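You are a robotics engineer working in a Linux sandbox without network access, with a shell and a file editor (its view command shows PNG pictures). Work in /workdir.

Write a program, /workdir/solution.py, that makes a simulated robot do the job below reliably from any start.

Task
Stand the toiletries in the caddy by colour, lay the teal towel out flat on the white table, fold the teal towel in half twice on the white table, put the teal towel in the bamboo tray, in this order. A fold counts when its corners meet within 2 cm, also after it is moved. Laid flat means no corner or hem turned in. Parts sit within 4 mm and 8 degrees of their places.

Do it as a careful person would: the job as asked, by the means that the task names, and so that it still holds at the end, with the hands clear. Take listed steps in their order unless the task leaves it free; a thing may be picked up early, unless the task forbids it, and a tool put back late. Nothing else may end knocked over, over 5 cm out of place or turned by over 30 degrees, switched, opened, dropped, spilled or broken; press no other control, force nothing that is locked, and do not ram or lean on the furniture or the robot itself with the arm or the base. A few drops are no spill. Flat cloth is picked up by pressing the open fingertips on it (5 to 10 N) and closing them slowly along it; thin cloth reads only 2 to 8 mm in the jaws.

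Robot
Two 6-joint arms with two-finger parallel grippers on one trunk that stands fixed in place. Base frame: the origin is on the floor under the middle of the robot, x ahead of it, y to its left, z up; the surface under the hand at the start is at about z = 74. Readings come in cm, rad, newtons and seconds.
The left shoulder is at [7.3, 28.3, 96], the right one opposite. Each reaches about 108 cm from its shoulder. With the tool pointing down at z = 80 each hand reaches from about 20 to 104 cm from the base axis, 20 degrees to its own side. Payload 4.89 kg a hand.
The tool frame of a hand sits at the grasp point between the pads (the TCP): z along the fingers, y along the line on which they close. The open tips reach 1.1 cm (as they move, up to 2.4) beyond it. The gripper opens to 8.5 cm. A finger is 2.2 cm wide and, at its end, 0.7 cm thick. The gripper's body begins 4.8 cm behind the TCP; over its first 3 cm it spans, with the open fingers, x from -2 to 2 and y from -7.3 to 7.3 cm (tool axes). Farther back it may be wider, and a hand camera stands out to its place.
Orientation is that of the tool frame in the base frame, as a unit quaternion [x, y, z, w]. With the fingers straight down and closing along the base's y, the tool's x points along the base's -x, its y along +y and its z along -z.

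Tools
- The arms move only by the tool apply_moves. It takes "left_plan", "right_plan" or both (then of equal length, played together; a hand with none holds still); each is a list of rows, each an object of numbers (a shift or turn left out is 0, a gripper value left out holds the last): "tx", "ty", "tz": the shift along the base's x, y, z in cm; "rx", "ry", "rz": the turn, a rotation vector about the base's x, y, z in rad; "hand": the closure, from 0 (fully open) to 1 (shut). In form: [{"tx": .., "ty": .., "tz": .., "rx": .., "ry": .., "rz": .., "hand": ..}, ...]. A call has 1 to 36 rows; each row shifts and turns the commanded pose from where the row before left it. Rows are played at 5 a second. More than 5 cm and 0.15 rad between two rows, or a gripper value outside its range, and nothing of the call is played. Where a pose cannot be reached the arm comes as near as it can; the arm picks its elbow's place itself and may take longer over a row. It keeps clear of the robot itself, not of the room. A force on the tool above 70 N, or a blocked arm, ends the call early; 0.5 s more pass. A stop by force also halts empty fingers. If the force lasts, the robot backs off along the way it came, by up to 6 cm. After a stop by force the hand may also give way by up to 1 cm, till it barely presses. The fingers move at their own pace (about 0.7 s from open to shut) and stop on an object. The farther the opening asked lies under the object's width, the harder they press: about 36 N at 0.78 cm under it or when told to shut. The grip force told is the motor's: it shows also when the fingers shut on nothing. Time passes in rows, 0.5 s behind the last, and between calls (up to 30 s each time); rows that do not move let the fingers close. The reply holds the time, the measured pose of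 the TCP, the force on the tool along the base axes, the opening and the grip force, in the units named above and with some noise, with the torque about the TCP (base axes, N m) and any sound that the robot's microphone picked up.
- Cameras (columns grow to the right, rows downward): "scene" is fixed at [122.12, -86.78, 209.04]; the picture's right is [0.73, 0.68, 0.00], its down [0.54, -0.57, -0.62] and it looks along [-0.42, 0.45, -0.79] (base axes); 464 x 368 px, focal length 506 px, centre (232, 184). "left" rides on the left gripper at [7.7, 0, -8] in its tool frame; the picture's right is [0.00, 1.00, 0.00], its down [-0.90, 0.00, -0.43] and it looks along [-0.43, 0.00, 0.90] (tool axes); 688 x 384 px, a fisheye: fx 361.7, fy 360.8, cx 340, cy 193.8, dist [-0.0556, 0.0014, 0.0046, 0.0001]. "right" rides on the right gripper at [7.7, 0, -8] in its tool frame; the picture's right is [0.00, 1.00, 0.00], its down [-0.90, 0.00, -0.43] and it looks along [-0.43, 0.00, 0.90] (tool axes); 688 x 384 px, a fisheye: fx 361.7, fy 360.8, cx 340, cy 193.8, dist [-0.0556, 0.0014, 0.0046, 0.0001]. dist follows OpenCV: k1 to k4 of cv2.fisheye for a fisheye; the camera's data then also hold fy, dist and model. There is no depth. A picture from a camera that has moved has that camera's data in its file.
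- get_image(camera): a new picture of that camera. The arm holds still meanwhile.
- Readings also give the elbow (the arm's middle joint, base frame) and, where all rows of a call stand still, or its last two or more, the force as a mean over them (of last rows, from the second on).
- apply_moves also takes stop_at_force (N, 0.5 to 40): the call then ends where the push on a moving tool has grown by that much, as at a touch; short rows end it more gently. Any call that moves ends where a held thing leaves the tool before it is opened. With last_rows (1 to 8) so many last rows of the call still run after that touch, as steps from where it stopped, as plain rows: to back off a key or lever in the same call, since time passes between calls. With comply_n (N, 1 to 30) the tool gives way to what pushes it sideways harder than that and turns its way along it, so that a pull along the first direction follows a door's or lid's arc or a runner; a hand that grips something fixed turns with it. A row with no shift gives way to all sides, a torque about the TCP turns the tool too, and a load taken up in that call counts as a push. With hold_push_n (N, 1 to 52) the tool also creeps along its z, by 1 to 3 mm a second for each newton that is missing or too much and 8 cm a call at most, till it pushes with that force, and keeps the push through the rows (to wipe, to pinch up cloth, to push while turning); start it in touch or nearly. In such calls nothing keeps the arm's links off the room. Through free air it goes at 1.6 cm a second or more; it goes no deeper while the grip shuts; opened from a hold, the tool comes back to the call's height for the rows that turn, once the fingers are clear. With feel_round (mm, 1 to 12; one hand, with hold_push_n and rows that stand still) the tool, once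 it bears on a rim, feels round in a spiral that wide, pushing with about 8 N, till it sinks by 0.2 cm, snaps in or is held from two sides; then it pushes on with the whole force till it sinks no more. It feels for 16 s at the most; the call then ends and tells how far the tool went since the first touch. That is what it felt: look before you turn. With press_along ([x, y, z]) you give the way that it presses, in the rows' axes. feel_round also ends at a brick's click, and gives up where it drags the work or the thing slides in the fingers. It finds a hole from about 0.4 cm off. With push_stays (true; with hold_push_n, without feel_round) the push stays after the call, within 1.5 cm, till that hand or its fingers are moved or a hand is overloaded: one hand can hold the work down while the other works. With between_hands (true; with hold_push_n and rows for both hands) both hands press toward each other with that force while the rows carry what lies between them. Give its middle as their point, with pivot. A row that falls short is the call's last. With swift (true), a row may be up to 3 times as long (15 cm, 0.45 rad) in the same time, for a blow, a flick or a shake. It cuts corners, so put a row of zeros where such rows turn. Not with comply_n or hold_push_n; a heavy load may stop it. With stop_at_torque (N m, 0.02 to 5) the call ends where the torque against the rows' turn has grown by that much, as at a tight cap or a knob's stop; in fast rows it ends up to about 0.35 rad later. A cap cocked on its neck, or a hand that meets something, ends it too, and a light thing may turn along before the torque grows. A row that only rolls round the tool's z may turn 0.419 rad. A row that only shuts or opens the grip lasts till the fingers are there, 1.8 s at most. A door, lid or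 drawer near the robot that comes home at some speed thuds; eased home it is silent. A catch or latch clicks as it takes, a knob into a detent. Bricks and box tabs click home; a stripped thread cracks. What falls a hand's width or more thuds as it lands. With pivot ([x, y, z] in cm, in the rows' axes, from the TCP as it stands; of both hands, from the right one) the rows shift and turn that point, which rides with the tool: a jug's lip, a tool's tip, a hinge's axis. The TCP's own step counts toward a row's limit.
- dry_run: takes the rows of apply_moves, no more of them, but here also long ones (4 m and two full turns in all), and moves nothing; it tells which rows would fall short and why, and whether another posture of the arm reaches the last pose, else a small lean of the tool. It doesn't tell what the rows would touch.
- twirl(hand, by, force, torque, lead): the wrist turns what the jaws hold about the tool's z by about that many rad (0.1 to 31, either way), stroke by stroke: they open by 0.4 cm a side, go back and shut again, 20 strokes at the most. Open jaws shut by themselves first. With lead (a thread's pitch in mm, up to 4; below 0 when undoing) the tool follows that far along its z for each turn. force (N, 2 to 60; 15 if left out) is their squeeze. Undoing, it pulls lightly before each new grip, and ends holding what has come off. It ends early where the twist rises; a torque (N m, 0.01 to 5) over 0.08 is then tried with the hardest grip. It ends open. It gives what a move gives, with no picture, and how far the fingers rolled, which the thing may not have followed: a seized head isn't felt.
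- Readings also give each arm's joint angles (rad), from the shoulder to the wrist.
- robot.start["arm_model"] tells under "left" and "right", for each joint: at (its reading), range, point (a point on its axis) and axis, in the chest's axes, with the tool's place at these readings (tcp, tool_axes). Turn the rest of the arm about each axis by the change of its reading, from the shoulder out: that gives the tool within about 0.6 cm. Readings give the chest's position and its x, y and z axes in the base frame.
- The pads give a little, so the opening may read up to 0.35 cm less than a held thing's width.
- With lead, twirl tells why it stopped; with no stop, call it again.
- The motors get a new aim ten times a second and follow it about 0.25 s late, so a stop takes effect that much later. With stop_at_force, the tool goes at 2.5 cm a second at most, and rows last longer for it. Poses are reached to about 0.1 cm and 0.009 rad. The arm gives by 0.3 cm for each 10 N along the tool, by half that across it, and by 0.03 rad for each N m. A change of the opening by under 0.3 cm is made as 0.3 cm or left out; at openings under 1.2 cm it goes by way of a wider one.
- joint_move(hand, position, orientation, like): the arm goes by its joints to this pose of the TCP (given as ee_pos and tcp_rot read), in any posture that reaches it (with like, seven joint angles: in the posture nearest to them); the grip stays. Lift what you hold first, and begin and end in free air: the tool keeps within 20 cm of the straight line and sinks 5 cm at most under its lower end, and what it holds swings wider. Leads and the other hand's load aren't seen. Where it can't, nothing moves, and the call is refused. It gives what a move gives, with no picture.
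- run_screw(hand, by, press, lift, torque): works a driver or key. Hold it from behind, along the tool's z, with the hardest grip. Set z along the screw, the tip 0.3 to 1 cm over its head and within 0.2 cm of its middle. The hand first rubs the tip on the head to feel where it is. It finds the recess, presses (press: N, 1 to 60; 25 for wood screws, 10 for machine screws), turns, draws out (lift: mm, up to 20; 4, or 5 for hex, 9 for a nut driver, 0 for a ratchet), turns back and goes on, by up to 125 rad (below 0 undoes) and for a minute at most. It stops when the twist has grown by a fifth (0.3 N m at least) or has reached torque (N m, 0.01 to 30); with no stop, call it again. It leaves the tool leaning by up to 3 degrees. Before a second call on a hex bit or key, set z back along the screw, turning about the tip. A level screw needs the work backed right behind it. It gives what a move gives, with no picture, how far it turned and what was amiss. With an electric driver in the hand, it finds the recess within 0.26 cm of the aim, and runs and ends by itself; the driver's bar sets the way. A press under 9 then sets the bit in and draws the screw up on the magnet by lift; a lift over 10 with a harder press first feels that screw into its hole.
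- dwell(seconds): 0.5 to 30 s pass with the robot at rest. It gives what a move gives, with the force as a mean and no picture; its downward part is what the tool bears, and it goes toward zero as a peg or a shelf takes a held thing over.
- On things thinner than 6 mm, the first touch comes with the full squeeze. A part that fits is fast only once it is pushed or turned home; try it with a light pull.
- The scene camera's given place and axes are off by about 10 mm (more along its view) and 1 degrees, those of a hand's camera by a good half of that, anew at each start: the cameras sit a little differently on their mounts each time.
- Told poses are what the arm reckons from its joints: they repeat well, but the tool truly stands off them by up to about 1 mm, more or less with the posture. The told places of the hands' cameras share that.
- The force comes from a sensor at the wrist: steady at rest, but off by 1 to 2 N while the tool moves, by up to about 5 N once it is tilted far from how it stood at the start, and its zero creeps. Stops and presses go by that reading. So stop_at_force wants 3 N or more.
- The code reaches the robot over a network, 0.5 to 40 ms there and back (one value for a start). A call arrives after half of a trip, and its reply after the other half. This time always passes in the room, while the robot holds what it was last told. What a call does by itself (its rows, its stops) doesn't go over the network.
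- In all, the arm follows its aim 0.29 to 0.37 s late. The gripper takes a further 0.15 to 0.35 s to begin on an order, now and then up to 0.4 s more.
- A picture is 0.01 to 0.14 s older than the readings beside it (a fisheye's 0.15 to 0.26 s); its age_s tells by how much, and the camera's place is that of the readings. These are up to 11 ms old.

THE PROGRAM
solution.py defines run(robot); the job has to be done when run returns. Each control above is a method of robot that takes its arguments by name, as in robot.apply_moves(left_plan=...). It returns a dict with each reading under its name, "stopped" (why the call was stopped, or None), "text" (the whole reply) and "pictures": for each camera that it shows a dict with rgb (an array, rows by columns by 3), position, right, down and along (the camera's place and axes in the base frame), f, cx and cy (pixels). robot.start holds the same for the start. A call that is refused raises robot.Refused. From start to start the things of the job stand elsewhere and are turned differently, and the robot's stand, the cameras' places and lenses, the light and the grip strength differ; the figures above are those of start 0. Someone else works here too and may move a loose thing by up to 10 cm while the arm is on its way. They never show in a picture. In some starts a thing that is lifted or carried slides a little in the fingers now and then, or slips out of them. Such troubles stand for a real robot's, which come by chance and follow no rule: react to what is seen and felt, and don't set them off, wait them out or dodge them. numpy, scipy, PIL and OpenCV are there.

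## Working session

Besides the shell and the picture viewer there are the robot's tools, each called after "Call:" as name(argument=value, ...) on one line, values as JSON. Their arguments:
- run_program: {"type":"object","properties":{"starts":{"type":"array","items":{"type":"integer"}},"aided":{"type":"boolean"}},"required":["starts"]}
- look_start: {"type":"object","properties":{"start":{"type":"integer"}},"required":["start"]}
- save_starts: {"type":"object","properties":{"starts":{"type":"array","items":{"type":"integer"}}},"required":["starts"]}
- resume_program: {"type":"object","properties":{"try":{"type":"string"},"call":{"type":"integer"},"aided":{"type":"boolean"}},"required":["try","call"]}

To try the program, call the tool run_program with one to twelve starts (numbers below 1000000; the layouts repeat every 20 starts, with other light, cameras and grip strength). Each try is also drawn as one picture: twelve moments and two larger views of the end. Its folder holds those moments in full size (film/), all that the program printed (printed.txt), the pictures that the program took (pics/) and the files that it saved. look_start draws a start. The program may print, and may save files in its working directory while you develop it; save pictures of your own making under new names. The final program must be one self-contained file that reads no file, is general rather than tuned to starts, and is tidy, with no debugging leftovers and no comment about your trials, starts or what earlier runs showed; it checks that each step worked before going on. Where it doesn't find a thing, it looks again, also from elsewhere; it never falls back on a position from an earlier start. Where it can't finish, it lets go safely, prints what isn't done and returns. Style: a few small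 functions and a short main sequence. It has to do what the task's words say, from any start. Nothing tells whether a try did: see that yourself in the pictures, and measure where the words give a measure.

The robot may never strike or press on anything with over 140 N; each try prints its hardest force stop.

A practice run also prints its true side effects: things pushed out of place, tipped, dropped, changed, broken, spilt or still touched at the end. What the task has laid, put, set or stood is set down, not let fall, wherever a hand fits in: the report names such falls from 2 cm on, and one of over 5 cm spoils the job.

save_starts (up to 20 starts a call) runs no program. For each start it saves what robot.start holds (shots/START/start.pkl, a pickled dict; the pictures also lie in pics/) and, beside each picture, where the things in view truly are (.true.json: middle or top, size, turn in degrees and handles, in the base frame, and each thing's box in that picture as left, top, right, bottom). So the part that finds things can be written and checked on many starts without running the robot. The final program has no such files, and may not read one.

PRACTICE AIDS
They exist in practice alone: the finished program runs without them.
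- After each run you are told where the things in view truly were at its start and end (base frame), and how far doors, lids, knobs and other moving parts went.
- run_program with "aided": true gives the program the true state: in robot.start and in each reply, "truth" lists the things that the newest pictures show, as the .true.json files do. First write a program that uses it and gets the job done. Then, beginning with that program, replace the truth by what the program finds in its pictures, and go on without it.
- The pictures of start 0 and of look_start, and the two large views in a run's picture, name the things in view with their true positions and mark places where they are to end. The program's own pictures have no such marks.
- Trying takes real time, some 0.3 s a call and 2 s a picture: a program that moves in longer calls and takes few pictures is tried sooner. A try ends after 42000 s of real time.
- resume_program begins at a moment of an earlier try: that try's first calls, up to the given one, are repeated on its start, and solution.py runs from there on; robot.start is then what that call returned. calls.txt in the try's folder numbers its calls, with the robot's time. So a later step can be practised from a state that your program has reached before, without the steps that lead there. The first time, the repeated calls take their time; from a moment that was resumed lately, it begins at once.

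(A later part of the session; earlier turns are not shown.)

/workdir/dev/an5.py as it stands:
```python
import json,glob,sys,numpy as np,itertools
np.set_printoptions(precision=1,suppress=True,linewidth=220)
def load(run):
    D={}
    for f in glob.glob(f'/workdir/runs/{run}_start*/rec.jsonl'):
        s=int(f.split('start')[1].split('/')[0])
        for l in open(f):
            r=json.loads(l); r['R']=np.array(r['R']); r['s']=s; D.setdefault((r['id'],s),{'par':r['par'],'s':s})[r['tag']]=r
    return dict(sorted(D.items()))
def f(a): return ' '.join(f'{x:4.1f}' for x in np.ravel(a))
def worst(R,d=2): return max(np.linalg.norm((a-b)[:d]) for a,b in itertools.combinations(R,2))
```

```bash
cd /workdir && grep -n "def \|VARIANTS" dev/main_x1.py dev/main_x2.py dev/main_x3.py | cut -c1-160; sed -n 1,60p dev/main_x3.py | cut -c1-200; for s in 8 9 10 11 12 13 14 15 16 17 18 19; do grep -h "FOLD\|CARRY\|TRAY" runs/011_start$s/log.txt | sed 's/np.float64//g; s/, /,/g' | cut -d' ' -f2- | cut -c1-150 | sed "s/^/$s /"; done
```

```text
dev/main_x1.py:2:def which():
dev/main_x1.py:5:def tt(arms, tag, pics=True):
dev/main_x1.py:13:def grab(arms, grips, opening=PINCH):
dev/main_x1.py:22:def out_dir(C, k):
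dev/main_x1.py:26:def lay(arms, hands, yaws, span, hang, breadth):
dev/main_x1.py:35:def pair(arms, C, a, b, probe):
dev/main_x1.py:52:def fold(arms, src, dst, style):
dev/main_x1.py:68:def run(robot):
dev/main_x2.py:1:def tc(arms):
dev/main_x2.py:5:def run(robot):
dev/main_x3.py:3:def which():
dev/main_x3.py:6:def tlog(tag, cloth=None):
dev/main_x3.py:9:def plan_fold(arms, corners, length, two, inset, reach, peak):
dev/main_x3.py:25:def fold(arms, cloth, corners, length, two, inset, opening, force):
dev/main_x3.py:38:def to_tray(arms, cloth, corners, opens, inset, opening, force, smooth):
dev/main_x3.py:56:def box(cloth):
dev/main_x3.py:62:def run(robot):


def which():
    c = _S['T']['caddy']['centre']
    return int(np.argmin([norm(np.subtract(c[:2], p)) for p in _CADDIES]))
def tlog(tag, cloth=None):
    t = _S['T']['teal towel']; r = cloth and cloth.rectangle()
    log(tag, towel_truth().tolist(), t['lies_open'], t['top_z'], cloth and round(cloth.area), None if r is None else sides(r))
def plan_fold(arms, corners, length, two, inset, reach, peak):
    plans = []
    for k in range(4):
        a, b, c, d = np.roll(corners, -k, 0)
        if abs(norm(c - b) - length) > 4: continue
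        u, e = unit(heading(c + d - a - b)), unit(heading(b - a))
        ends = [(a + 1.5 * e, d + 1.5 * e), (b - 1.5 * e, c - 1.5 * e)] if two else [((a + b) / 2, (c + d) / 2)]
        grips = []
        for p, q in ends:
            p, q = p + inset * u, q - reach * u
            s = np.array([0, 0.03, 0.25, 0.45, 0.55, 0.75, 0.9, 1])
            z = LOW + 0.4 * s + np.minimum(2 * peak * np.minimum(s, 1 - s) * norm(q - p) + 1.5 * (s > 0) * (s < 0.4), 99)
            grips.append(variants(lifted(p + s[:, None] * (q - p), z), heading(e)))
        plans.append((*assign(arms, grips), u))
    log('   fold plans', [round(p[0], 1) for p in plans])
    return max(plans, key=lambda p: p[0])[1:]
def fold(arms, cloth, corners, length, two, inset, opening, force):
    ways, u = plan_fold(arms, corners, length, two, inset, inset + opening / 2 - 0.5, 0.45)
    if ways is None and two: log('   one hand instead'); ways, u = plan_fold(arms, corners, length, False, inset, inset + opening / 2 - 0.5, 0.45)
    if ways is None: return None
    hands = list(ways); C0 = towel_truth()
    if not pinch(arms, cloth, {h: ways[h][0] for h in hands}, opening, force): return False
    arms.move({h: ways[h][2:5] for h in hands}, step=2.5); arms.look(hands[0], 0.5); tlog('   mid')
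    arms.move({h: ways[h][5:] for h in hands}, step=1.5); arms.look(hands[0], 0.5); tlog('   down'); log('   at', [arms.pose[h] for h in hands], [arms.width(h) for h in hands])
    release(arms, hands, False, opening + 0.6); arms.look(hands[0], 0.5)
    C = towel_truth(); R = lambda v: turned(v[..., :2], -heading(u)).round(1).tolist()
    order = np.argsort(C0[:, :2] @ u); base = C0[order[-1]]
    log('   moved', R(C - C0), 'now', R(C - base), 'z', C[:, 2])
    return u
def to_tray(arms, cloth, corners, opens, inset, opening, force, smooth):
    room = arms.room; k = int(sides(corners).argmax()); along = unit(heading(corners[(k + 1) % 4] - corners[k])); length = sides(corners)[[k, k - 2]].mean()
    u = max(opens, key=lambda u: abs(u @ along)); along *= np.sign(u @ along)
    p = corners.mean(0) + (length / 2 - inset) * along; hang = length - inset - opening / 2 + 0.5
    options = np.array([[*(room.tray[:2] - (length / 2 + 1) * unit(a) + dy * unit(a + np.pi / 2)), a, 1, -abs(dy)] for a in room.tray[2] + np.array([0, np.pi]) for dy in (0, 1.5, -1.5)])
    for way in variants([[*p, LOW]], heading(along) + np.pi / 2)[::5]:
        if way_gaps(arms, RIGHT, way[None])[0] > 0.3:
            ways = plan_drawing(arms, {RIGHT: way[0]}, options, heading(along), 2 * np.pi, hang, (LOW + hang + 4, LOW + hang + 4, LOW + 1.0))
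            if ways: break
    else: log('no tray plan'); return None
    log('   tray plan', ways[RIGHT].round(1).tolist())
    if not pinch(arms, cloth, {RIGHT: way[0]}, opening, force): return False
    w = ways[RIGHT]
    arms.move({RIGHT: w[:1]}, step=2.0); arms.look(RIGHT, 0.5); tlog('   lifted')
    arms.move({RIGHT: w[1:4]}, step=2.5); arms.robot.dwell(seconds=1.5)
    arms.move({RIGHT: [raised(w[3], -3), *w[4:]]}, step=1.5); arms.look(RIGHT, 0.5); tlog('   down')
    release(arms, [RIGHT], smooth, opening + 0.4)
    return True
def box(cloth):
    r = cloth.rectangle()
    if r is None:
        log('   not a rectangle', [(cloth.outline[k].round(1).tolist(), round(cloth.angles[k], 2)) for k in cloth.corners])
        r = cv2.boxPoints(cv2.minAreaRect(cloth.outline.astype(np.float32))).astype(float)
10 FOLD1 [[76.5,9.7,74.4],[75.4,-16.9,74.8],[74.8,-17.2,74.3],[75.2,10.3,74.3]] 0.5 75.8 563 [20.34 26.67 19.91 27.84]
10 FOLD2 [[76.5,9.5,74.4],[75.4,-17.5,74.8],[74.7,-17.4,74.3],[75.2,10.1,74.3]] 0.5 75.8 567 [20.48 26.93 20.36 27.42]
10 FOLD2 [[77.0,8.5,74.4],[75.7,-17.7,75.0],[75.2,-17.8,74.3],[75.7,9.1,74.3]] 0.5 75.8 566 [20.65 26.06 20.54 27.29]
10 FOLD2 [[77.0,8.4,74.4],[75.5,-18.2,74.9],[75.1,-18.3,74.3],[75.6,9.0,74.3]] 0.5 75.8 569 [20.28 26.54 20.67 27.47]
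12 FOLD1 [[80.2,-16.0,75.6],[79.9,11.3,75.5],[78.8,11.5,74.3],[79.1,-16.2,74.3]] 0.5 75.8 584 [21.28 27.27 21.04 27.68]
12 FOLD2 [[78.9,10.6,75.7],[80.0,9.7,75.2],[78.9,9.8,74.3],[67.1,-8.9,74.3]] 0.3 78.5 330 None
12 TRAY [[56.8,-28.3,77.3],[58.1,-29.3,76.7],[52.7,-14.0,74.3],[52.7,-24.2,76.5]] 0.38 78.0 427 None
14 FOLD1 [[47.5,19.5,75.6],[73.8,13.7,75.5],[74.4,12.6,74.3],[47.4,19.0,74.3]] 0.52 75.7 571 [20.51 27.32 21.04 27.89]
14 FOLD2 [[72.6,14.4,75.5],[71.4,14.8,75.0],[72.0,13.9,74.3],[51.0,6.0,74.3]] 0.3 77.9 342 None
14 TRAY [[60.0,-34.4,75.5],[59.1,-34.9,74.9],[55.2,-41.7,74.8],[30.4,-40.1,77.0]] 0.34 79.2 377 None
16 FOLD1 [[86.9,10.7,74.7],[86.6,-16.1,74.4],[85.3,-16.4,74.3],[85.3,11.0,74.3]] 0.51 75.8 567 [20.34 27.01 19.88 28.1 ]
16 FOLD2 [[87.1,10.4,74.6],[85.8,-16.2,74.9],[85.7,-16.5,74.3],[85.5,10.8,74.3]] 0.51 76.3 569 [20.75 26.46 20.34 27.55]
16 FOLD2 [[87.6,9.0,74.7],[86.1,11.0,75.3],[76.1,-9.9,74.3],[86.0,9.9,74.3]] 0.31 78.8 343 None
16 TRAY [[87.6,9.0,74.7],[86.1,11.0,75.3],[76.1,-9.9,74.3],[86.0,9.9,74.3]] 0.31 78.8 342 None
19    cloth = see_towel(arms); tlog(f'FOLD{f + 1}',cloth)
```

```bash
cd /workdir && python - <<'E'
import sys; sys.path.insert(0,'dev')
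from an5 import *
D=load('013')
def b(r): R=r['R']; return f(R[2:,0])+' |'+f(R[2:,1])+' |'+f(R[2:,2])
for (i,s),d in D.items():
    P=d['par']
    if '2down' in d:
        B=d['2before']['R']; pin=d['2pinched']['R']
        print(f"{i:2} X{P['X']} {P['grip2'][1]} l{P['lat']} o{P['open2']} z{P['z2']} r{P['roll']:4}",f(d['2down']['w']).ljust(9),'b',f(B[1,:2]),f((B[2]-B[3])[:2]),'pin',f((pin-B)[2:,0]),f(pin[2:,2]),'dn',b(d['2down']),'done',f(d['2done']['R'][1,:2]),':',b(d['2done']),d['2done']['top'])
E
```

```text
 0 X0 5.4 l3.5 o2.5 z76.5 r   0  1.1      b -0.7  0.5 -0.2  0.9 pin  4.4  5.2  2.0  0.8 dn -7.2 -6.8 |-0.4 -1.2 | 2.4  1.6 done  0.3  0.6 :  1.6  0.0 |-1.0 -1.2 |-0.9  1.0 77.9
 1 X0 4.4 l6.5 o5.5 z76.5 r0.35  0.9      b  0.0  1.5  0.2  1.0 pin  2.2  2.1  2.7  0.5 dn -6.7 -7.7 | 0.8 -0.5 | 3.7  2.9 done -0.0  1.6 :  0.7 -0.4 | 0.9  0.7 | 1.5  2.0 77.5
 2 X0 5.4 l3.5 o5.5 z76.0 r0.35  0.9      b -0.1  1.2 -0.3  1.1 pin  4.0  4.8  1.7  0.6 dn -7.5 -6.8 | 0.1 -0.5 | 2.4  1.6 done  0.3  1.1 : -3.1 -4.9 | 2.7  2.2 | 4.2  3.2 78.7
 3 X1 5.4 l3.5 o2.5 z76.0 r0.35  0.9  1.0 b  0.0  0.6  0.2  0.8 pin  3.2  4.0  0.9  0.3 dn -8.1 -8.1 | 0.4 -0.3 | 2.5  1.8 done  0.0  0.7 :  1.0 -1.0 | 0.2 -0.2 | 1.0  2.2 77.6
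 4 X0 4.4 l6.5 o2.5 z76.5 r   0  0.8      b  0.8 -2.5  0.9  0.2 pin  1.0  1.8  2.1  0.7 dn -7.4 -7.9 |-0.4 -0.6 | 3.6  2.9 done  0.7 -2.7 :  0.7 -0.4 | 0.1  0.3 | 1.0  1.6 77.1
 5 X0 5.4 l3.5 o2.5 z76.5 r0.35  0.9      b  0.5  0.8  0.6  1.2 pin  3.4  4.0  1.0  0.3 dn -7.3 -7.4 |-0.1 -0.5 | 3.1  2.5 done  0.5  0.8 : -5.7 -7.3 | 0.9  0.0 | 3.9  2.8 79.7
 6 X1 4.4 l6.5 o2.5 z76.0 r0.35  0.8  0.8 b  0.1  0.7  0.2  0.4 pin  3.3  3.7  0.9  0.3 dn -6.4 -6.3 | 0.4 -0.0 | 2.5  1.8 done  0.0  0.7 : -4.8 -6.1 | 0.8 -0.2 | 4.3  3.4 78.7
 7 X1 5.4 l6.5 o5.5 z76.0 r0.35  0.5  1.0 b -0.8  1.3 -0.8  0.8 pin  4.3  0.9  0.7  0.6 dn -7.2 -16.5 | 0.1 -9.1 | 1.4  1.1 done -1.1  1.1 : -7.6 -16.6 |-0.1 -9.6 | 2.1  0.5 79.5
 8 X1 4.4 l6.5 o5.5 z76.5 r0.35  0.4  1.0 b -0.2  1.2 -0.2 -0.6 pin  0.1  2.8  0.3  0.6 dn -18.0 -6.7 |-10.4  0.8 | 0.3  1.2 done -0.4  1.0 : -16.4 -6.4 |-12.9 -0.2 | 0.3  2.3 79.0
 9 X0 5.4 l3.5 o5.5 z76.5 r   0  1.0      b -0.4  0.9 -0.2  1.1 pin  4.4  5.2  2.4  0.7 dn -6.9 -6.7 | 0.2 -0.6 | 2.8  1.7 done -0.1  0.9 :  1.4 -0.4 |-1.0 -0.7 | 0.9  2.0 77.6
10 X0 5.4 l3.5 o5.5 z76.0 r   0  0.9      b  0.4 -2.6  0.1 -2.5 pin  4.7  3.1  1.1  0.3 dn -6.6 -8.2 |-3.5 -1.0 | 1.8  1.9 done  0.1 -2.5 : -7.2 -8.5 |-3.3 -0.4 | 4.4  2.7 80.0
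11 X0 5.4 l3.5 o2.5 z76.5 r   0  1.0      b -0.0  0.9 -0.1  1.2 pin  4.6  5.8  1.9  0.7 dn -5.9 -5.6 |-0.2 -0.9 | 2.3  1.6 done  0.1  1.0 : -2.8 -4.7 | 1.1 -0.1 | 3.2  2.8 80.1
12 X0 4.4 l3.5 o5.5 z76.5 r   0  1.0      b -0.0  0.4 -0.1  1.5 pin  2.9  3.3  0.8  0.3 dn -7.2 -6.8 |-0.4 -1.7 | 2.3  1.9 done -0.1  0.5 :  1.4 -0.2 |-0.7 -1.6 | 1.4  2.2 77.7
13 X0 4.4 l6.5 o5.5 z76.0 r   0  0.8      b  0.1  0.6  0.3  1.3 pin  1.1  1.8  1.9  0.7 dn -8.2 -8.1 |-0.4 -1.5 | 3.7  2.6 done  0.1  0.6 :  1.4 -0.3 | 0.1 -0.4 | 1.5  2.1 77.6
14 X0 5.4 l3.5 o2.5 z76.0 r   0  0.9      b  0.2  1.2  0.1  1.1 pin  3.8  5.1  1.8  0.4 dn -7.2 -6.5 | 0.1 -0.8 | 2.4  1.6 done  0.1  1.3 :  2.3 -0.1 |-0.4 -1.0 | 0.6  2.0 78.3
16 X1 5.4 l6.5 o2.5 z76.5 r   0  0.8  0.7 b  0.0 -2.1 -0.1 -2.0 pin  3.7  3.9  0.8  0.4 dn -7.7 -7.8 |-1.3  0.7 | 1.8  1.7 done -0.2 -2.0 : -7.5 -7.7 |-1.4  0.6 | 3.3  2.2 79.7
17 X0 5.4 l6.5 o2.5 z76.0 r   0  0.9      b  0.1  1.3 -0.1  0.5 pin  2.3  3.3  3.7  2.1 dn -7.6 -7.3 |-0.6 -0.8 | 4.4  2.8 done -0.0  1.2 :  2.5  1.1 | 1.6  1.5 | 0.3  1.7 76.9
18 X1 4.4 l6.5 o5.5 z76.5 r0.35  0.8  0.9 b  0.1 -2.1 -0.1 -1.6 pin  3.7  3.9  0.8  0.3 dn -6.4 -6.3 |-2.3 -0.4 | 2.1  1.8 done  0.1 -2.0 :  2.5  0.7 |-2.4 -0.3 | 0.3  1.3 77.6
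19 X0 5.4 l6.5 o5.5 z76.5 r0.35  1.1      b -0.2  1.2  0.2  0.7 pin  2.4  3.0  2.0  0.7 dn -8.2 -8.5 | 0.8 -0.2 | 3.7  2.9 done -0.2  1.2 :  1.0 -1.0 | 0.9  1.0 | 1.3  2.0 77.7
20 X1 5.4 l3.5 o5.5 z76.0 r   0  0.4  0.8 b -0.5  0.9 -0.4  1.4 pin  4.2  4.0  0.8  0.3 dn -6.2 -17.3 |-0.8 -15.1 | 1.6  0.3 done -0.8  0.6 : -3.3 -14.5 |-2.1 -18.0 | 2.2  0.4 80.2
21 X0 4.4 l6.5 o5.5 z76.5 r0.35  0.6      b  0.2  1.3  0.4  1.0 pin  0.7  0.9  0.9  0.3 dn -8.5 -21.1 |-0.1 -8.0 | 2.1  2.8 done  0.1  1.4 :  0.5 -18.7 | 0.8 -8.7 | 1.4  2.8 79.3
22 X1 4.4 l3.5 o2.5 z76.5 r   0  0.9  0.7 b  0.5  0.8  0.3  0.9 pin  3.4  4.1  0.9  0.3 dn -6.3 -6.1 | 0.6  0.1 | 2.5  1.7 done  0.2  0.8 : -2.5 -5.0 | 0.8 -0.1 | 4.5  4.3 78.5
24 X0 5.4 l3.5 o5.5 z76.5 r   0  1.0      b  0.1  0.9  0.0  1.1 pin  4.0  5.1  2.0  0.4 dn -7.1 -6.7 | 0.6 -0.1 | 2.5  1.8 done  0.1  0.9 :  2.1 -0.3 |-0.1 -0.2 | 1.3  2.8 78.1
25 X1 4.4 l3.5 o2.5 z76.0 r   0  0.4  0.7 b -1.8  0.7 -1.9 -1.4 pin  4.0  2.2  1.0  0.5 dn -4.7 -20.8 |-1.2 -12.8 | 1.6  0.6 done -2.0  0.6 :  1.6 -21.6 |-1.2 -11.7 | 0.3  0.6 78.8
26 X1 4.4 l6.5 o2.5 z76.0 r0.35  0.9  0.4 b  1.9 -2.1  2.0  1.1 pin  2.2  3.6  2.8  0.3 dn -2.8 -3.8 |-0.4 -0.9 | 3.3  2.2 done  2.1 -1.7 :  2.9  3.0 | 0.3 -0.4 | 0.5  1.3 77.3
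27 X0 4.4 l3.5 o2.5 z76.0 r0.35  0.5      b  0.0  1.1  0.4  1.3 pin  3.5  1.1  0.9  0.5 dn -6.2 -19.5 | 0.9  5.9 | 1.9  0.3 done  0.0  1.1 : -4.9 -19.6 | 1.1  6.3 | 2.5  0.3 78.7
28 X1 4.4 l3.5 o5.5 z76.5 r0.35  0.8  0.8 b -0.0  0.6  0.1  0.7 pin  3.1  3.7  1.0  0.3 dn -6.6 -6.5 | 0.3 -0.2 | 2.7  1.8 done -0.0  0.5 :  2.3  0.6 | 0.6  0.0 | 0.3  1.9 77.1
29 X0 4.4 l6.5 o5.5 z76.0 r0.35  0.8      b  0.6  0.6  0.5  1.5 pin  1.0  1.9  2.6  1.2 dn -7.6 -7.3 |-0.9 -1.8 | 3.7  2.9 done  0.7  0.6 :  1.7  0.4 | 0.6 -0.6 | 1.2  2.0 78.1
30 X0 5.4 l6.5 o5.5 z76.0 r   0  0.9      b -0.2  1.1 -0.1  0.9 pin  2.9  2.5  1.2  0.3 dn -8.4 -8.6 |-1.7 -4.2 | 2.8  2.4 done -0.4  1.1 :  2.3  1.5 | 0.0 -0.8 | 1.3  1.9 79.4
31 X0 4.4 l3.5 o2.5 z76.0 r0.35  0.7      b -0.5  1.4 -0.3  0.7 pin  3.1  3.6  1.8  0.7 dn -7.1 -6.3 |-0.4 -1.0 | 2.8  1.6 done -0.2  1.4 :  1.2 -1.7 |-0.7  0.3 | 1.0  2.2 78.6
32 X1 4.4 l3.5 o2.5 z76.5 r   0  0.9  0.8 b  0.4  0.9  0.4  1.1 pin  3.1  3.9  0.8  0.3 dn -6.0 -6.0 | 0.3 -0.4 | 2.5  1.7 done  0.3  0.8 :  2.6  0.9 | 0.6 -0.3 | 0.3  1.9 77.2
33 X0 5.4 l6.5 o5.5 z76.5 r0.35  0.9      b -0.1  1.2 -0.5  0.8 pin  2.6  3.7  1.7  0.4 dn -8.6 -7.8 |-0.3 -0.9 | 3.9  2.8 done -0.1  1.2 :  2.0  0.2 | 0.5  0.1 | 0.8  2.0 79.1
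34 X0 5.4 l6.5 o2.5 z76.0 r0.35  0.9      b -0.1  0.5 -0.2  0.8 pin  1.6  1.9  1.7  0.3 dn -8.6 -9.5 | 0.0 -0.9 | 3.4  3.1 done -0.1  0.5 : -5.6 -8.4 | 1.2  0.5 | 3.8  2.8 79.6
35 X0 4.4 l6.5 o2.5 z76.0 r0.35  0.8      b  0.1  0.5 -0.2  0.8 pin  1.8  3.3  2.7  0.9 dn -6.2 -5.6 |-0.6 -1.3 | 3.7  2.5 done  0.0  0.5 :  2.5  0.6 |-0.7 -1.1 | 0.6  2.0 77.1
```

```bash
cd /workdir && grep -v "cloth\|drift" runs/014_start21/log.txt | sed -n '1,400p' | grep -n -B14 -A6 "yellow toiletry is not" | cut -c1-170 | head -70; grep -B22 IndexError runs/014_start30/log.txt | cut -c1-200; grep -h "PAR\|SEEN\|failed" runs/014_start{27,29,31}/log.txt | cut -c1-70
```

```text
55-243/377 yellow lies [-0.19 -2.04 -0.  ] tilt90 gap 1.6 [54.77  9.46 75.14 -1.64  0.8   0.  ] [70.   10.   77.4  -1.5  -0.77  0.  ]
56-247/384    over 0.55 [-0.13 -1.77 -0.  ] tilt90
57-249/391    grip 2.73 2.8
58-266/418    both 0.27 True [ 0.96 -0.67  0.  ] tilt180
59-270/425    both -0.29 True [ 0.49 -0.49  0.  ] tilt180
60-274/431    both 0.03 True [ 0.07 -1.25  0.  ] tilt180
61-274/431    both -0.27 True [ 0.59 -0.96  0.  ] tilt180
62-286/444    both 0.28 True [ 1.22 -1.13  0.  ] tilt180
63-290/451    both -0.26 True [ 0.95 -1.2   0.  ] tilt180
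64-294/456    both 0.06 True [ 0.63 -0.92  0.  ] tilt180
65-294/456    both 0.03 True [ 0.73 -0.99  0.  ] tilt180
66-306/469    both 0.35 True [1.3  0.89 0.  ] tilt180
67-310/476    both -0.29 True [1.13 0.83 0.  ] tilt180
68-314/482    both -0.31 True [1.14 0.81 0.  ] tilt180
69:322/490 TROUBLE the yellow toiletry is not to be seen
70-326/495    caddy 72 [-0.11 -0.01  0.28]
71-326/495    seated [-1. -1. -1. -1. -1. -1. -1. -1. -1. -1. -1. -1. -1. -1. -1. -1. -1. -1.] [0. 0. 0.] (array([ 3.88, 35.86,  0.  ]), 180, '')
72-330/502    caddy 105 [-0.06  0.01  0.36]
73-330/502    seated [-1. -1. -1. -1. -1. -1. -1. -1. -1. -1. -1. -1. -1. -1. -1. -1. -1. -1.] [0. 0. 0.] (array([ 3.88, 35.86,  0.  ]), 180, '')
74-334/508    caddy 71 [-0.15 -0.01  0.26]
75-334/508    seated [-1. -1. -1. -1. -1. -1. -1. -1. -1. -1. -1. -1. -1. -1. -1. -1. -1. -1.] [0. 0. 0.] (array([ 3.88, 35.86,  0.  ]), 180, '')
76-346/521    both 0.3 True [ 0.9  -0.64  0.  ] tilt180
77-350/528    both -0.29 True [ 0.44 -0.48  0.  ] tilt180
78-354/534    both 0.01 True [ 0.11 -1.21  0.  ] tilt180
79-354/534    both -0.09 True [ 0.48 -1.07  0.  ] tilt180
80-366/546    both 0.29 True [ 1.23 -1.11  0.  ] tilt180
81-370/553    both -0.29 True [ 1.28 -1.16  0.  ] tilt180
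82-374/559    both 0.01 True [ 0.65 -0.93  0.  ] tilt180
83-374/559    both -0.12 True [ 1.09 -0.95  0.  ] tilt180
84-386/572    both 0.38 True [1.34 0.9  0.  ] tilt180
85-390/579    both -0.29 True [1.19 0.97 0.  ] tilt180
86-394/585    both 0.07 True [ 0.63 -1.17  0.  ] tilt180
87-394/585    both -0.32 True [1.07 0.83 0.  ] tilt180
88:402/593 TROUBLE the yellow toiletry is not to be seen
89-406/598    caddy 75 [-0.11 -0.01  0.25]
90-406/598    seated [-1. -1. -1. -1. -1. -1. -1. -1. -1. -1. -1. -1. -1. -1. -1. -1. -1. -1.] [0. 0. 0.] (array([ 3.88, 35.86,  0.  ]), 180, '')
91-410/604    caddy 100 [-0.05  0.01  0.34]
92-410/604    seated [-1. -1. -1. -1. -1. -1. -1. -1. -1. -1. -1. -1. -1. -1. -1. -1. -1. -1.] [0. 0. 0.] (array([ 3.88, 35.86,  0.  ]), 180, '')
93-414/611    caddy 73 [-0.12 -0.    0.29]
94-414/611    seated [-1. -1. -1. -1. -1. -1. -1. -1. -1. -1. -1. -1. -1. -1. -1. -1. -1. -1.] [0. 0. 0.] (array([ 3.88, 35.86,  0.  ]), 180, '')
95-426/624    both 0.29 True [ 0.94 -0.66  0.  ] tilt180
96-430/630    both -0.29 True [ 0.54 -0.3   0.  ] tilt180
97-434/636    both -0.25 True [ 0.56 -1.    0.  ] tilt180
98-446/649    both 0.27 True [ 1.23 -1.11  0.  ] tilt180
99-450/656    both -0.29 True [ 1.07 -1.01  0.  ] tilt180
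100-454/662    both 0.04 True [ 0.7  -0.92  0.  ] tilt180
101-454/662    both 0.05 True [ 0.73 -0.94  0.  ] tilt180
102-466/675    both 0.35 True [1.31 0.84 0.  ] tilt180
103-470/682    both -0.29 True [1.45 0.84 0.  ] tilt180
104-474/687    both -0.32 True [1.09 0.77 0.  ] tilt180
105:482/696 TROUBLE the yellow toiletry is not to be seen
106-486/701    caddy 74 [-0.12 -0.    0.24]
107-486/701    seated [-1. -1. -1. -1. -1. -1. -1. -1. -1. -1. -1. -1. -1. -1. -1. -1. -1. -1.] [0. 0. 0.] (array([ 3.88, 35.86,  0.  ]), 180, '')
108-490/707    caddy 104 [-0.06  0.03  0.36]
109-490/707    seated [-1. -1. -1. -1. -1. -1. -1. -1. -1. -1. -1. -1. -1. -1. -1. -1. -1. -1.] [0. 0. 0.] (array([ 3.88, 35.86,  0.  ]), 180, '')
110-494/713    caddy 74 [-0.11  0.    0.29]
111-494/713    seated [-1. -1. -1. -1. -1. -1. -1. -1. -1. -1. -1. -1. -1. -1. -1. -1. -1. -1.] [0. 0. 0.] (array([ 3.88, 35.86,  0.  ]), 180, '')
    cloth = see_towel(arms, z); rec(f'{f}done' if v is not False and v is not None else f'{f}failed', area=round(cloth.area), box=sides(box(cloth)).round(1), rect=cloth.rectangle() is not None)
  File "solution.py", line 1168, in see_towel
    arms.travel(WATCHING)
    ~~~~~~~~~~~^^^^^^^^^^
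  File "solution.py", line 327, in travel
    self.part(shape)
    ~~~~~~~~~^^^^^^^
  File "solution.py", line 320, in part
    if ways := next(filter(self.reaches, options[:6]), None):
               ~~~~^^^^^^^^^^^^^^^^^^^^^^^^^^^^^^^^^^^^^^^^^
  File "solution.py", line 290, in reaches
    if "fall short" in text: log("   dry", round(self.clearance(ways, 3, ends=1), 1), text[:200])  #D
                                                 ~~~~~~~~~~~~~~^^^^^^^^^^^^^^^^^
  File "solution.py", line 281, in clearance
    return min(arms_gap(both[LEFT], both[RIGHT], width).min() - 0.5,
               *(self.room.clearance(hand, path, width).min() for hand, path in zip(ways, paths)))
  File "solution.py", line 282, in <genexpr>
    *(self.room.clearance(hand, path, width).min() for hand, path in zip(ways, paths)))
      ~~~~~~~~~~~~~~~~~~~^^^^^^^^^^^^^^^^^^^
  File "solution.py", line 194, in clearance
    coarse = moving[:, moving[0, :, 3] > 1]
                       ~~~~~~^^^^^^^^^
IndexError: index 0 is out of bounds for axis 0 with size 0
282/436 PAR 7 {'X': 1, 'Q1': {'opening': 4.6, 'force': 7, 'inset': 1.8
289/443 SEEN 0.27 None
311/486 SEEN 0.55 None
337/531 SEEN 0.47 None
359/582 SEEN 0.48 None
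385/632 SEEN 0.51 None
411/685 SEEN 0.58 None
433/734 SEEN 0.4 None
459/781 SEEN 0.43 None
485/834 SEEN 0.62 None
504/882 PAR 19 {'X': 1, 'Q1': {'opening': 4.6, 'force': 7, 'inset': 1.
511/889 SEEN 0.97 [27.36 40.6  25.92 41.29]
537/941 SEEN 0.99 [26.9  41.34 27.28 41.42]
666/1157 PAR 31 {'X': 1, 'Q1': {'opening': 4.6, 'force': 7, 'inset': 1
677/1170 SEEN 0.26 None
699/1219 SEEN 0.29 None
721/1267 SEEN 0.34 None
747/1324 SEEN 0.41 None
777/1378 SEEN 0.52 None
803/1433 SEEN 1.0 [41.42 27.17 41.45 27.62]
267/411 PAR 9 {'X': 1, 'Q1': {'opening': 4.6, 'force': 7, 'inset': 1.8
278/424 SEEN 0.27 None
301/472 SEEN 0.54 None
327/526 SEEN 0.9 None
353/580 SEEN 1.0 [27.04 40.91 27.29 41.48]
480/791 PAR 21 {'X': 1, 'Q1': {'opening': 4.6, 'force': 7, 'inset': 1.
491/804 SEEN 0.22 None
521/859 SEEN 0.33 None
543/910 SEEN 0.42 None
569/967 SEEN 0.63 None
595/1022 SEEN 1.0 None
621/1076 SEEN 1.0 [40.69 27.81 41.32 26.28]
748/1272 PAR 33 {'X': 1, 'Q1': {'opening': 4.6, 'force': 7, 'inset': 1
759/1283 SEEN 0.25 None
781/1327 SEEN 0.31 None
831/1394 SEEN 0.41 None
885/1474 SEEN 0.43 None
932/1526 SEEN 0.43 None
959/1577 SEEN 0.2 None
984/1621 SEEN 0.46 None
1006/1672 SEEN 0.44 None
1028/1716 SEEN 0.5 None
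223/328 PAR 11 {'X': 1, 'Q1': {'opening': 4.6, 'force': 7, 'inset': 1.
234/339 SEEN 0.28 None
256/382 SEEN 0.47 None
282/435 SEEN 0.93 None
308/491 SEEN 0.99 [27.27 41.23 27.83 41.47]
436/719 PAR 23 {'X': 1, 'Q1': {'opening': 4.6, 'force': 7, 'inset': 1.
447/732 SEEN 0.22 None
469/775 SEEN 0.34 None
491/818 SEEN 0.42 None
517/875 SEEN 0.52 None
543/933 SEEN 0.52 None
569/990 SEEN 0.53 None
595/1042 SEEN 0.53 None
621/1102 SEEN 0.43 None
651/1164 SEEN 0.55 None
670/1212 PAR 35 {'X': 0, 'Q1': {'opening': 4.6, 'force': 7, 'inset': 1
677/1220 SEEN 0.97 [41.56 27.55 40.07 26.47]
703/1267 SEEN 0.99 [41.25 27.14 41.54 27.27]
```

```bash
cd /workdir; ls; ls dev src; wc -l src/*.py dev/main_x6.py; cat dev/build.sh
```

```text
dev
pics
runs
shots
solution.py
src
start0
dev:
an5.py
an6.py
base0.py
build.sh
caddies.py
cal.pkl
cam.py
core_tmp.py
data.py
dbg.py
kin.py
lib.py
m.png
m1.png
main_items.py
main_x1.py
main_x2.py
main_x3.py
main_x4.py
main_x5.py
main_x6.py
mkres.py
mont.py
near.py
res.py
sc0.png
sc1.png
sc2.png
sc3.png
src_011
src_013
t_5.py
t_6.py
t_c.py
t_c2.py
t_cal.py
t_collect.py
t_d.py
t_f.py
t_i.py
t_l.py
t_m.py
t_o.py
t_p.py
t_r.py
t_s.py
t_w.py
tops.py
vw.py
x0.py

src:
a_core.py
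b_move.py
c_view.py
d_find.py
e_items.py
f_towel.py
g_cloth.py
  198 src/a_core.py
  168 src/b_move.py
  199 src/c_view.py
  177 src/d_find.py
  337 src/e_items.py
  107 src/f_towel.py
  219 src/g_cloth.py
  125 dev/main_x6.py
 1530 total
#!/bin/sh
# usage: build.sh [extra files]  -> solution.py ; also dev/lib.py (sources only)
cd /workdir; cat src/*.py > dev/lib.py; cat src/*.py "$@" > solution.py
```

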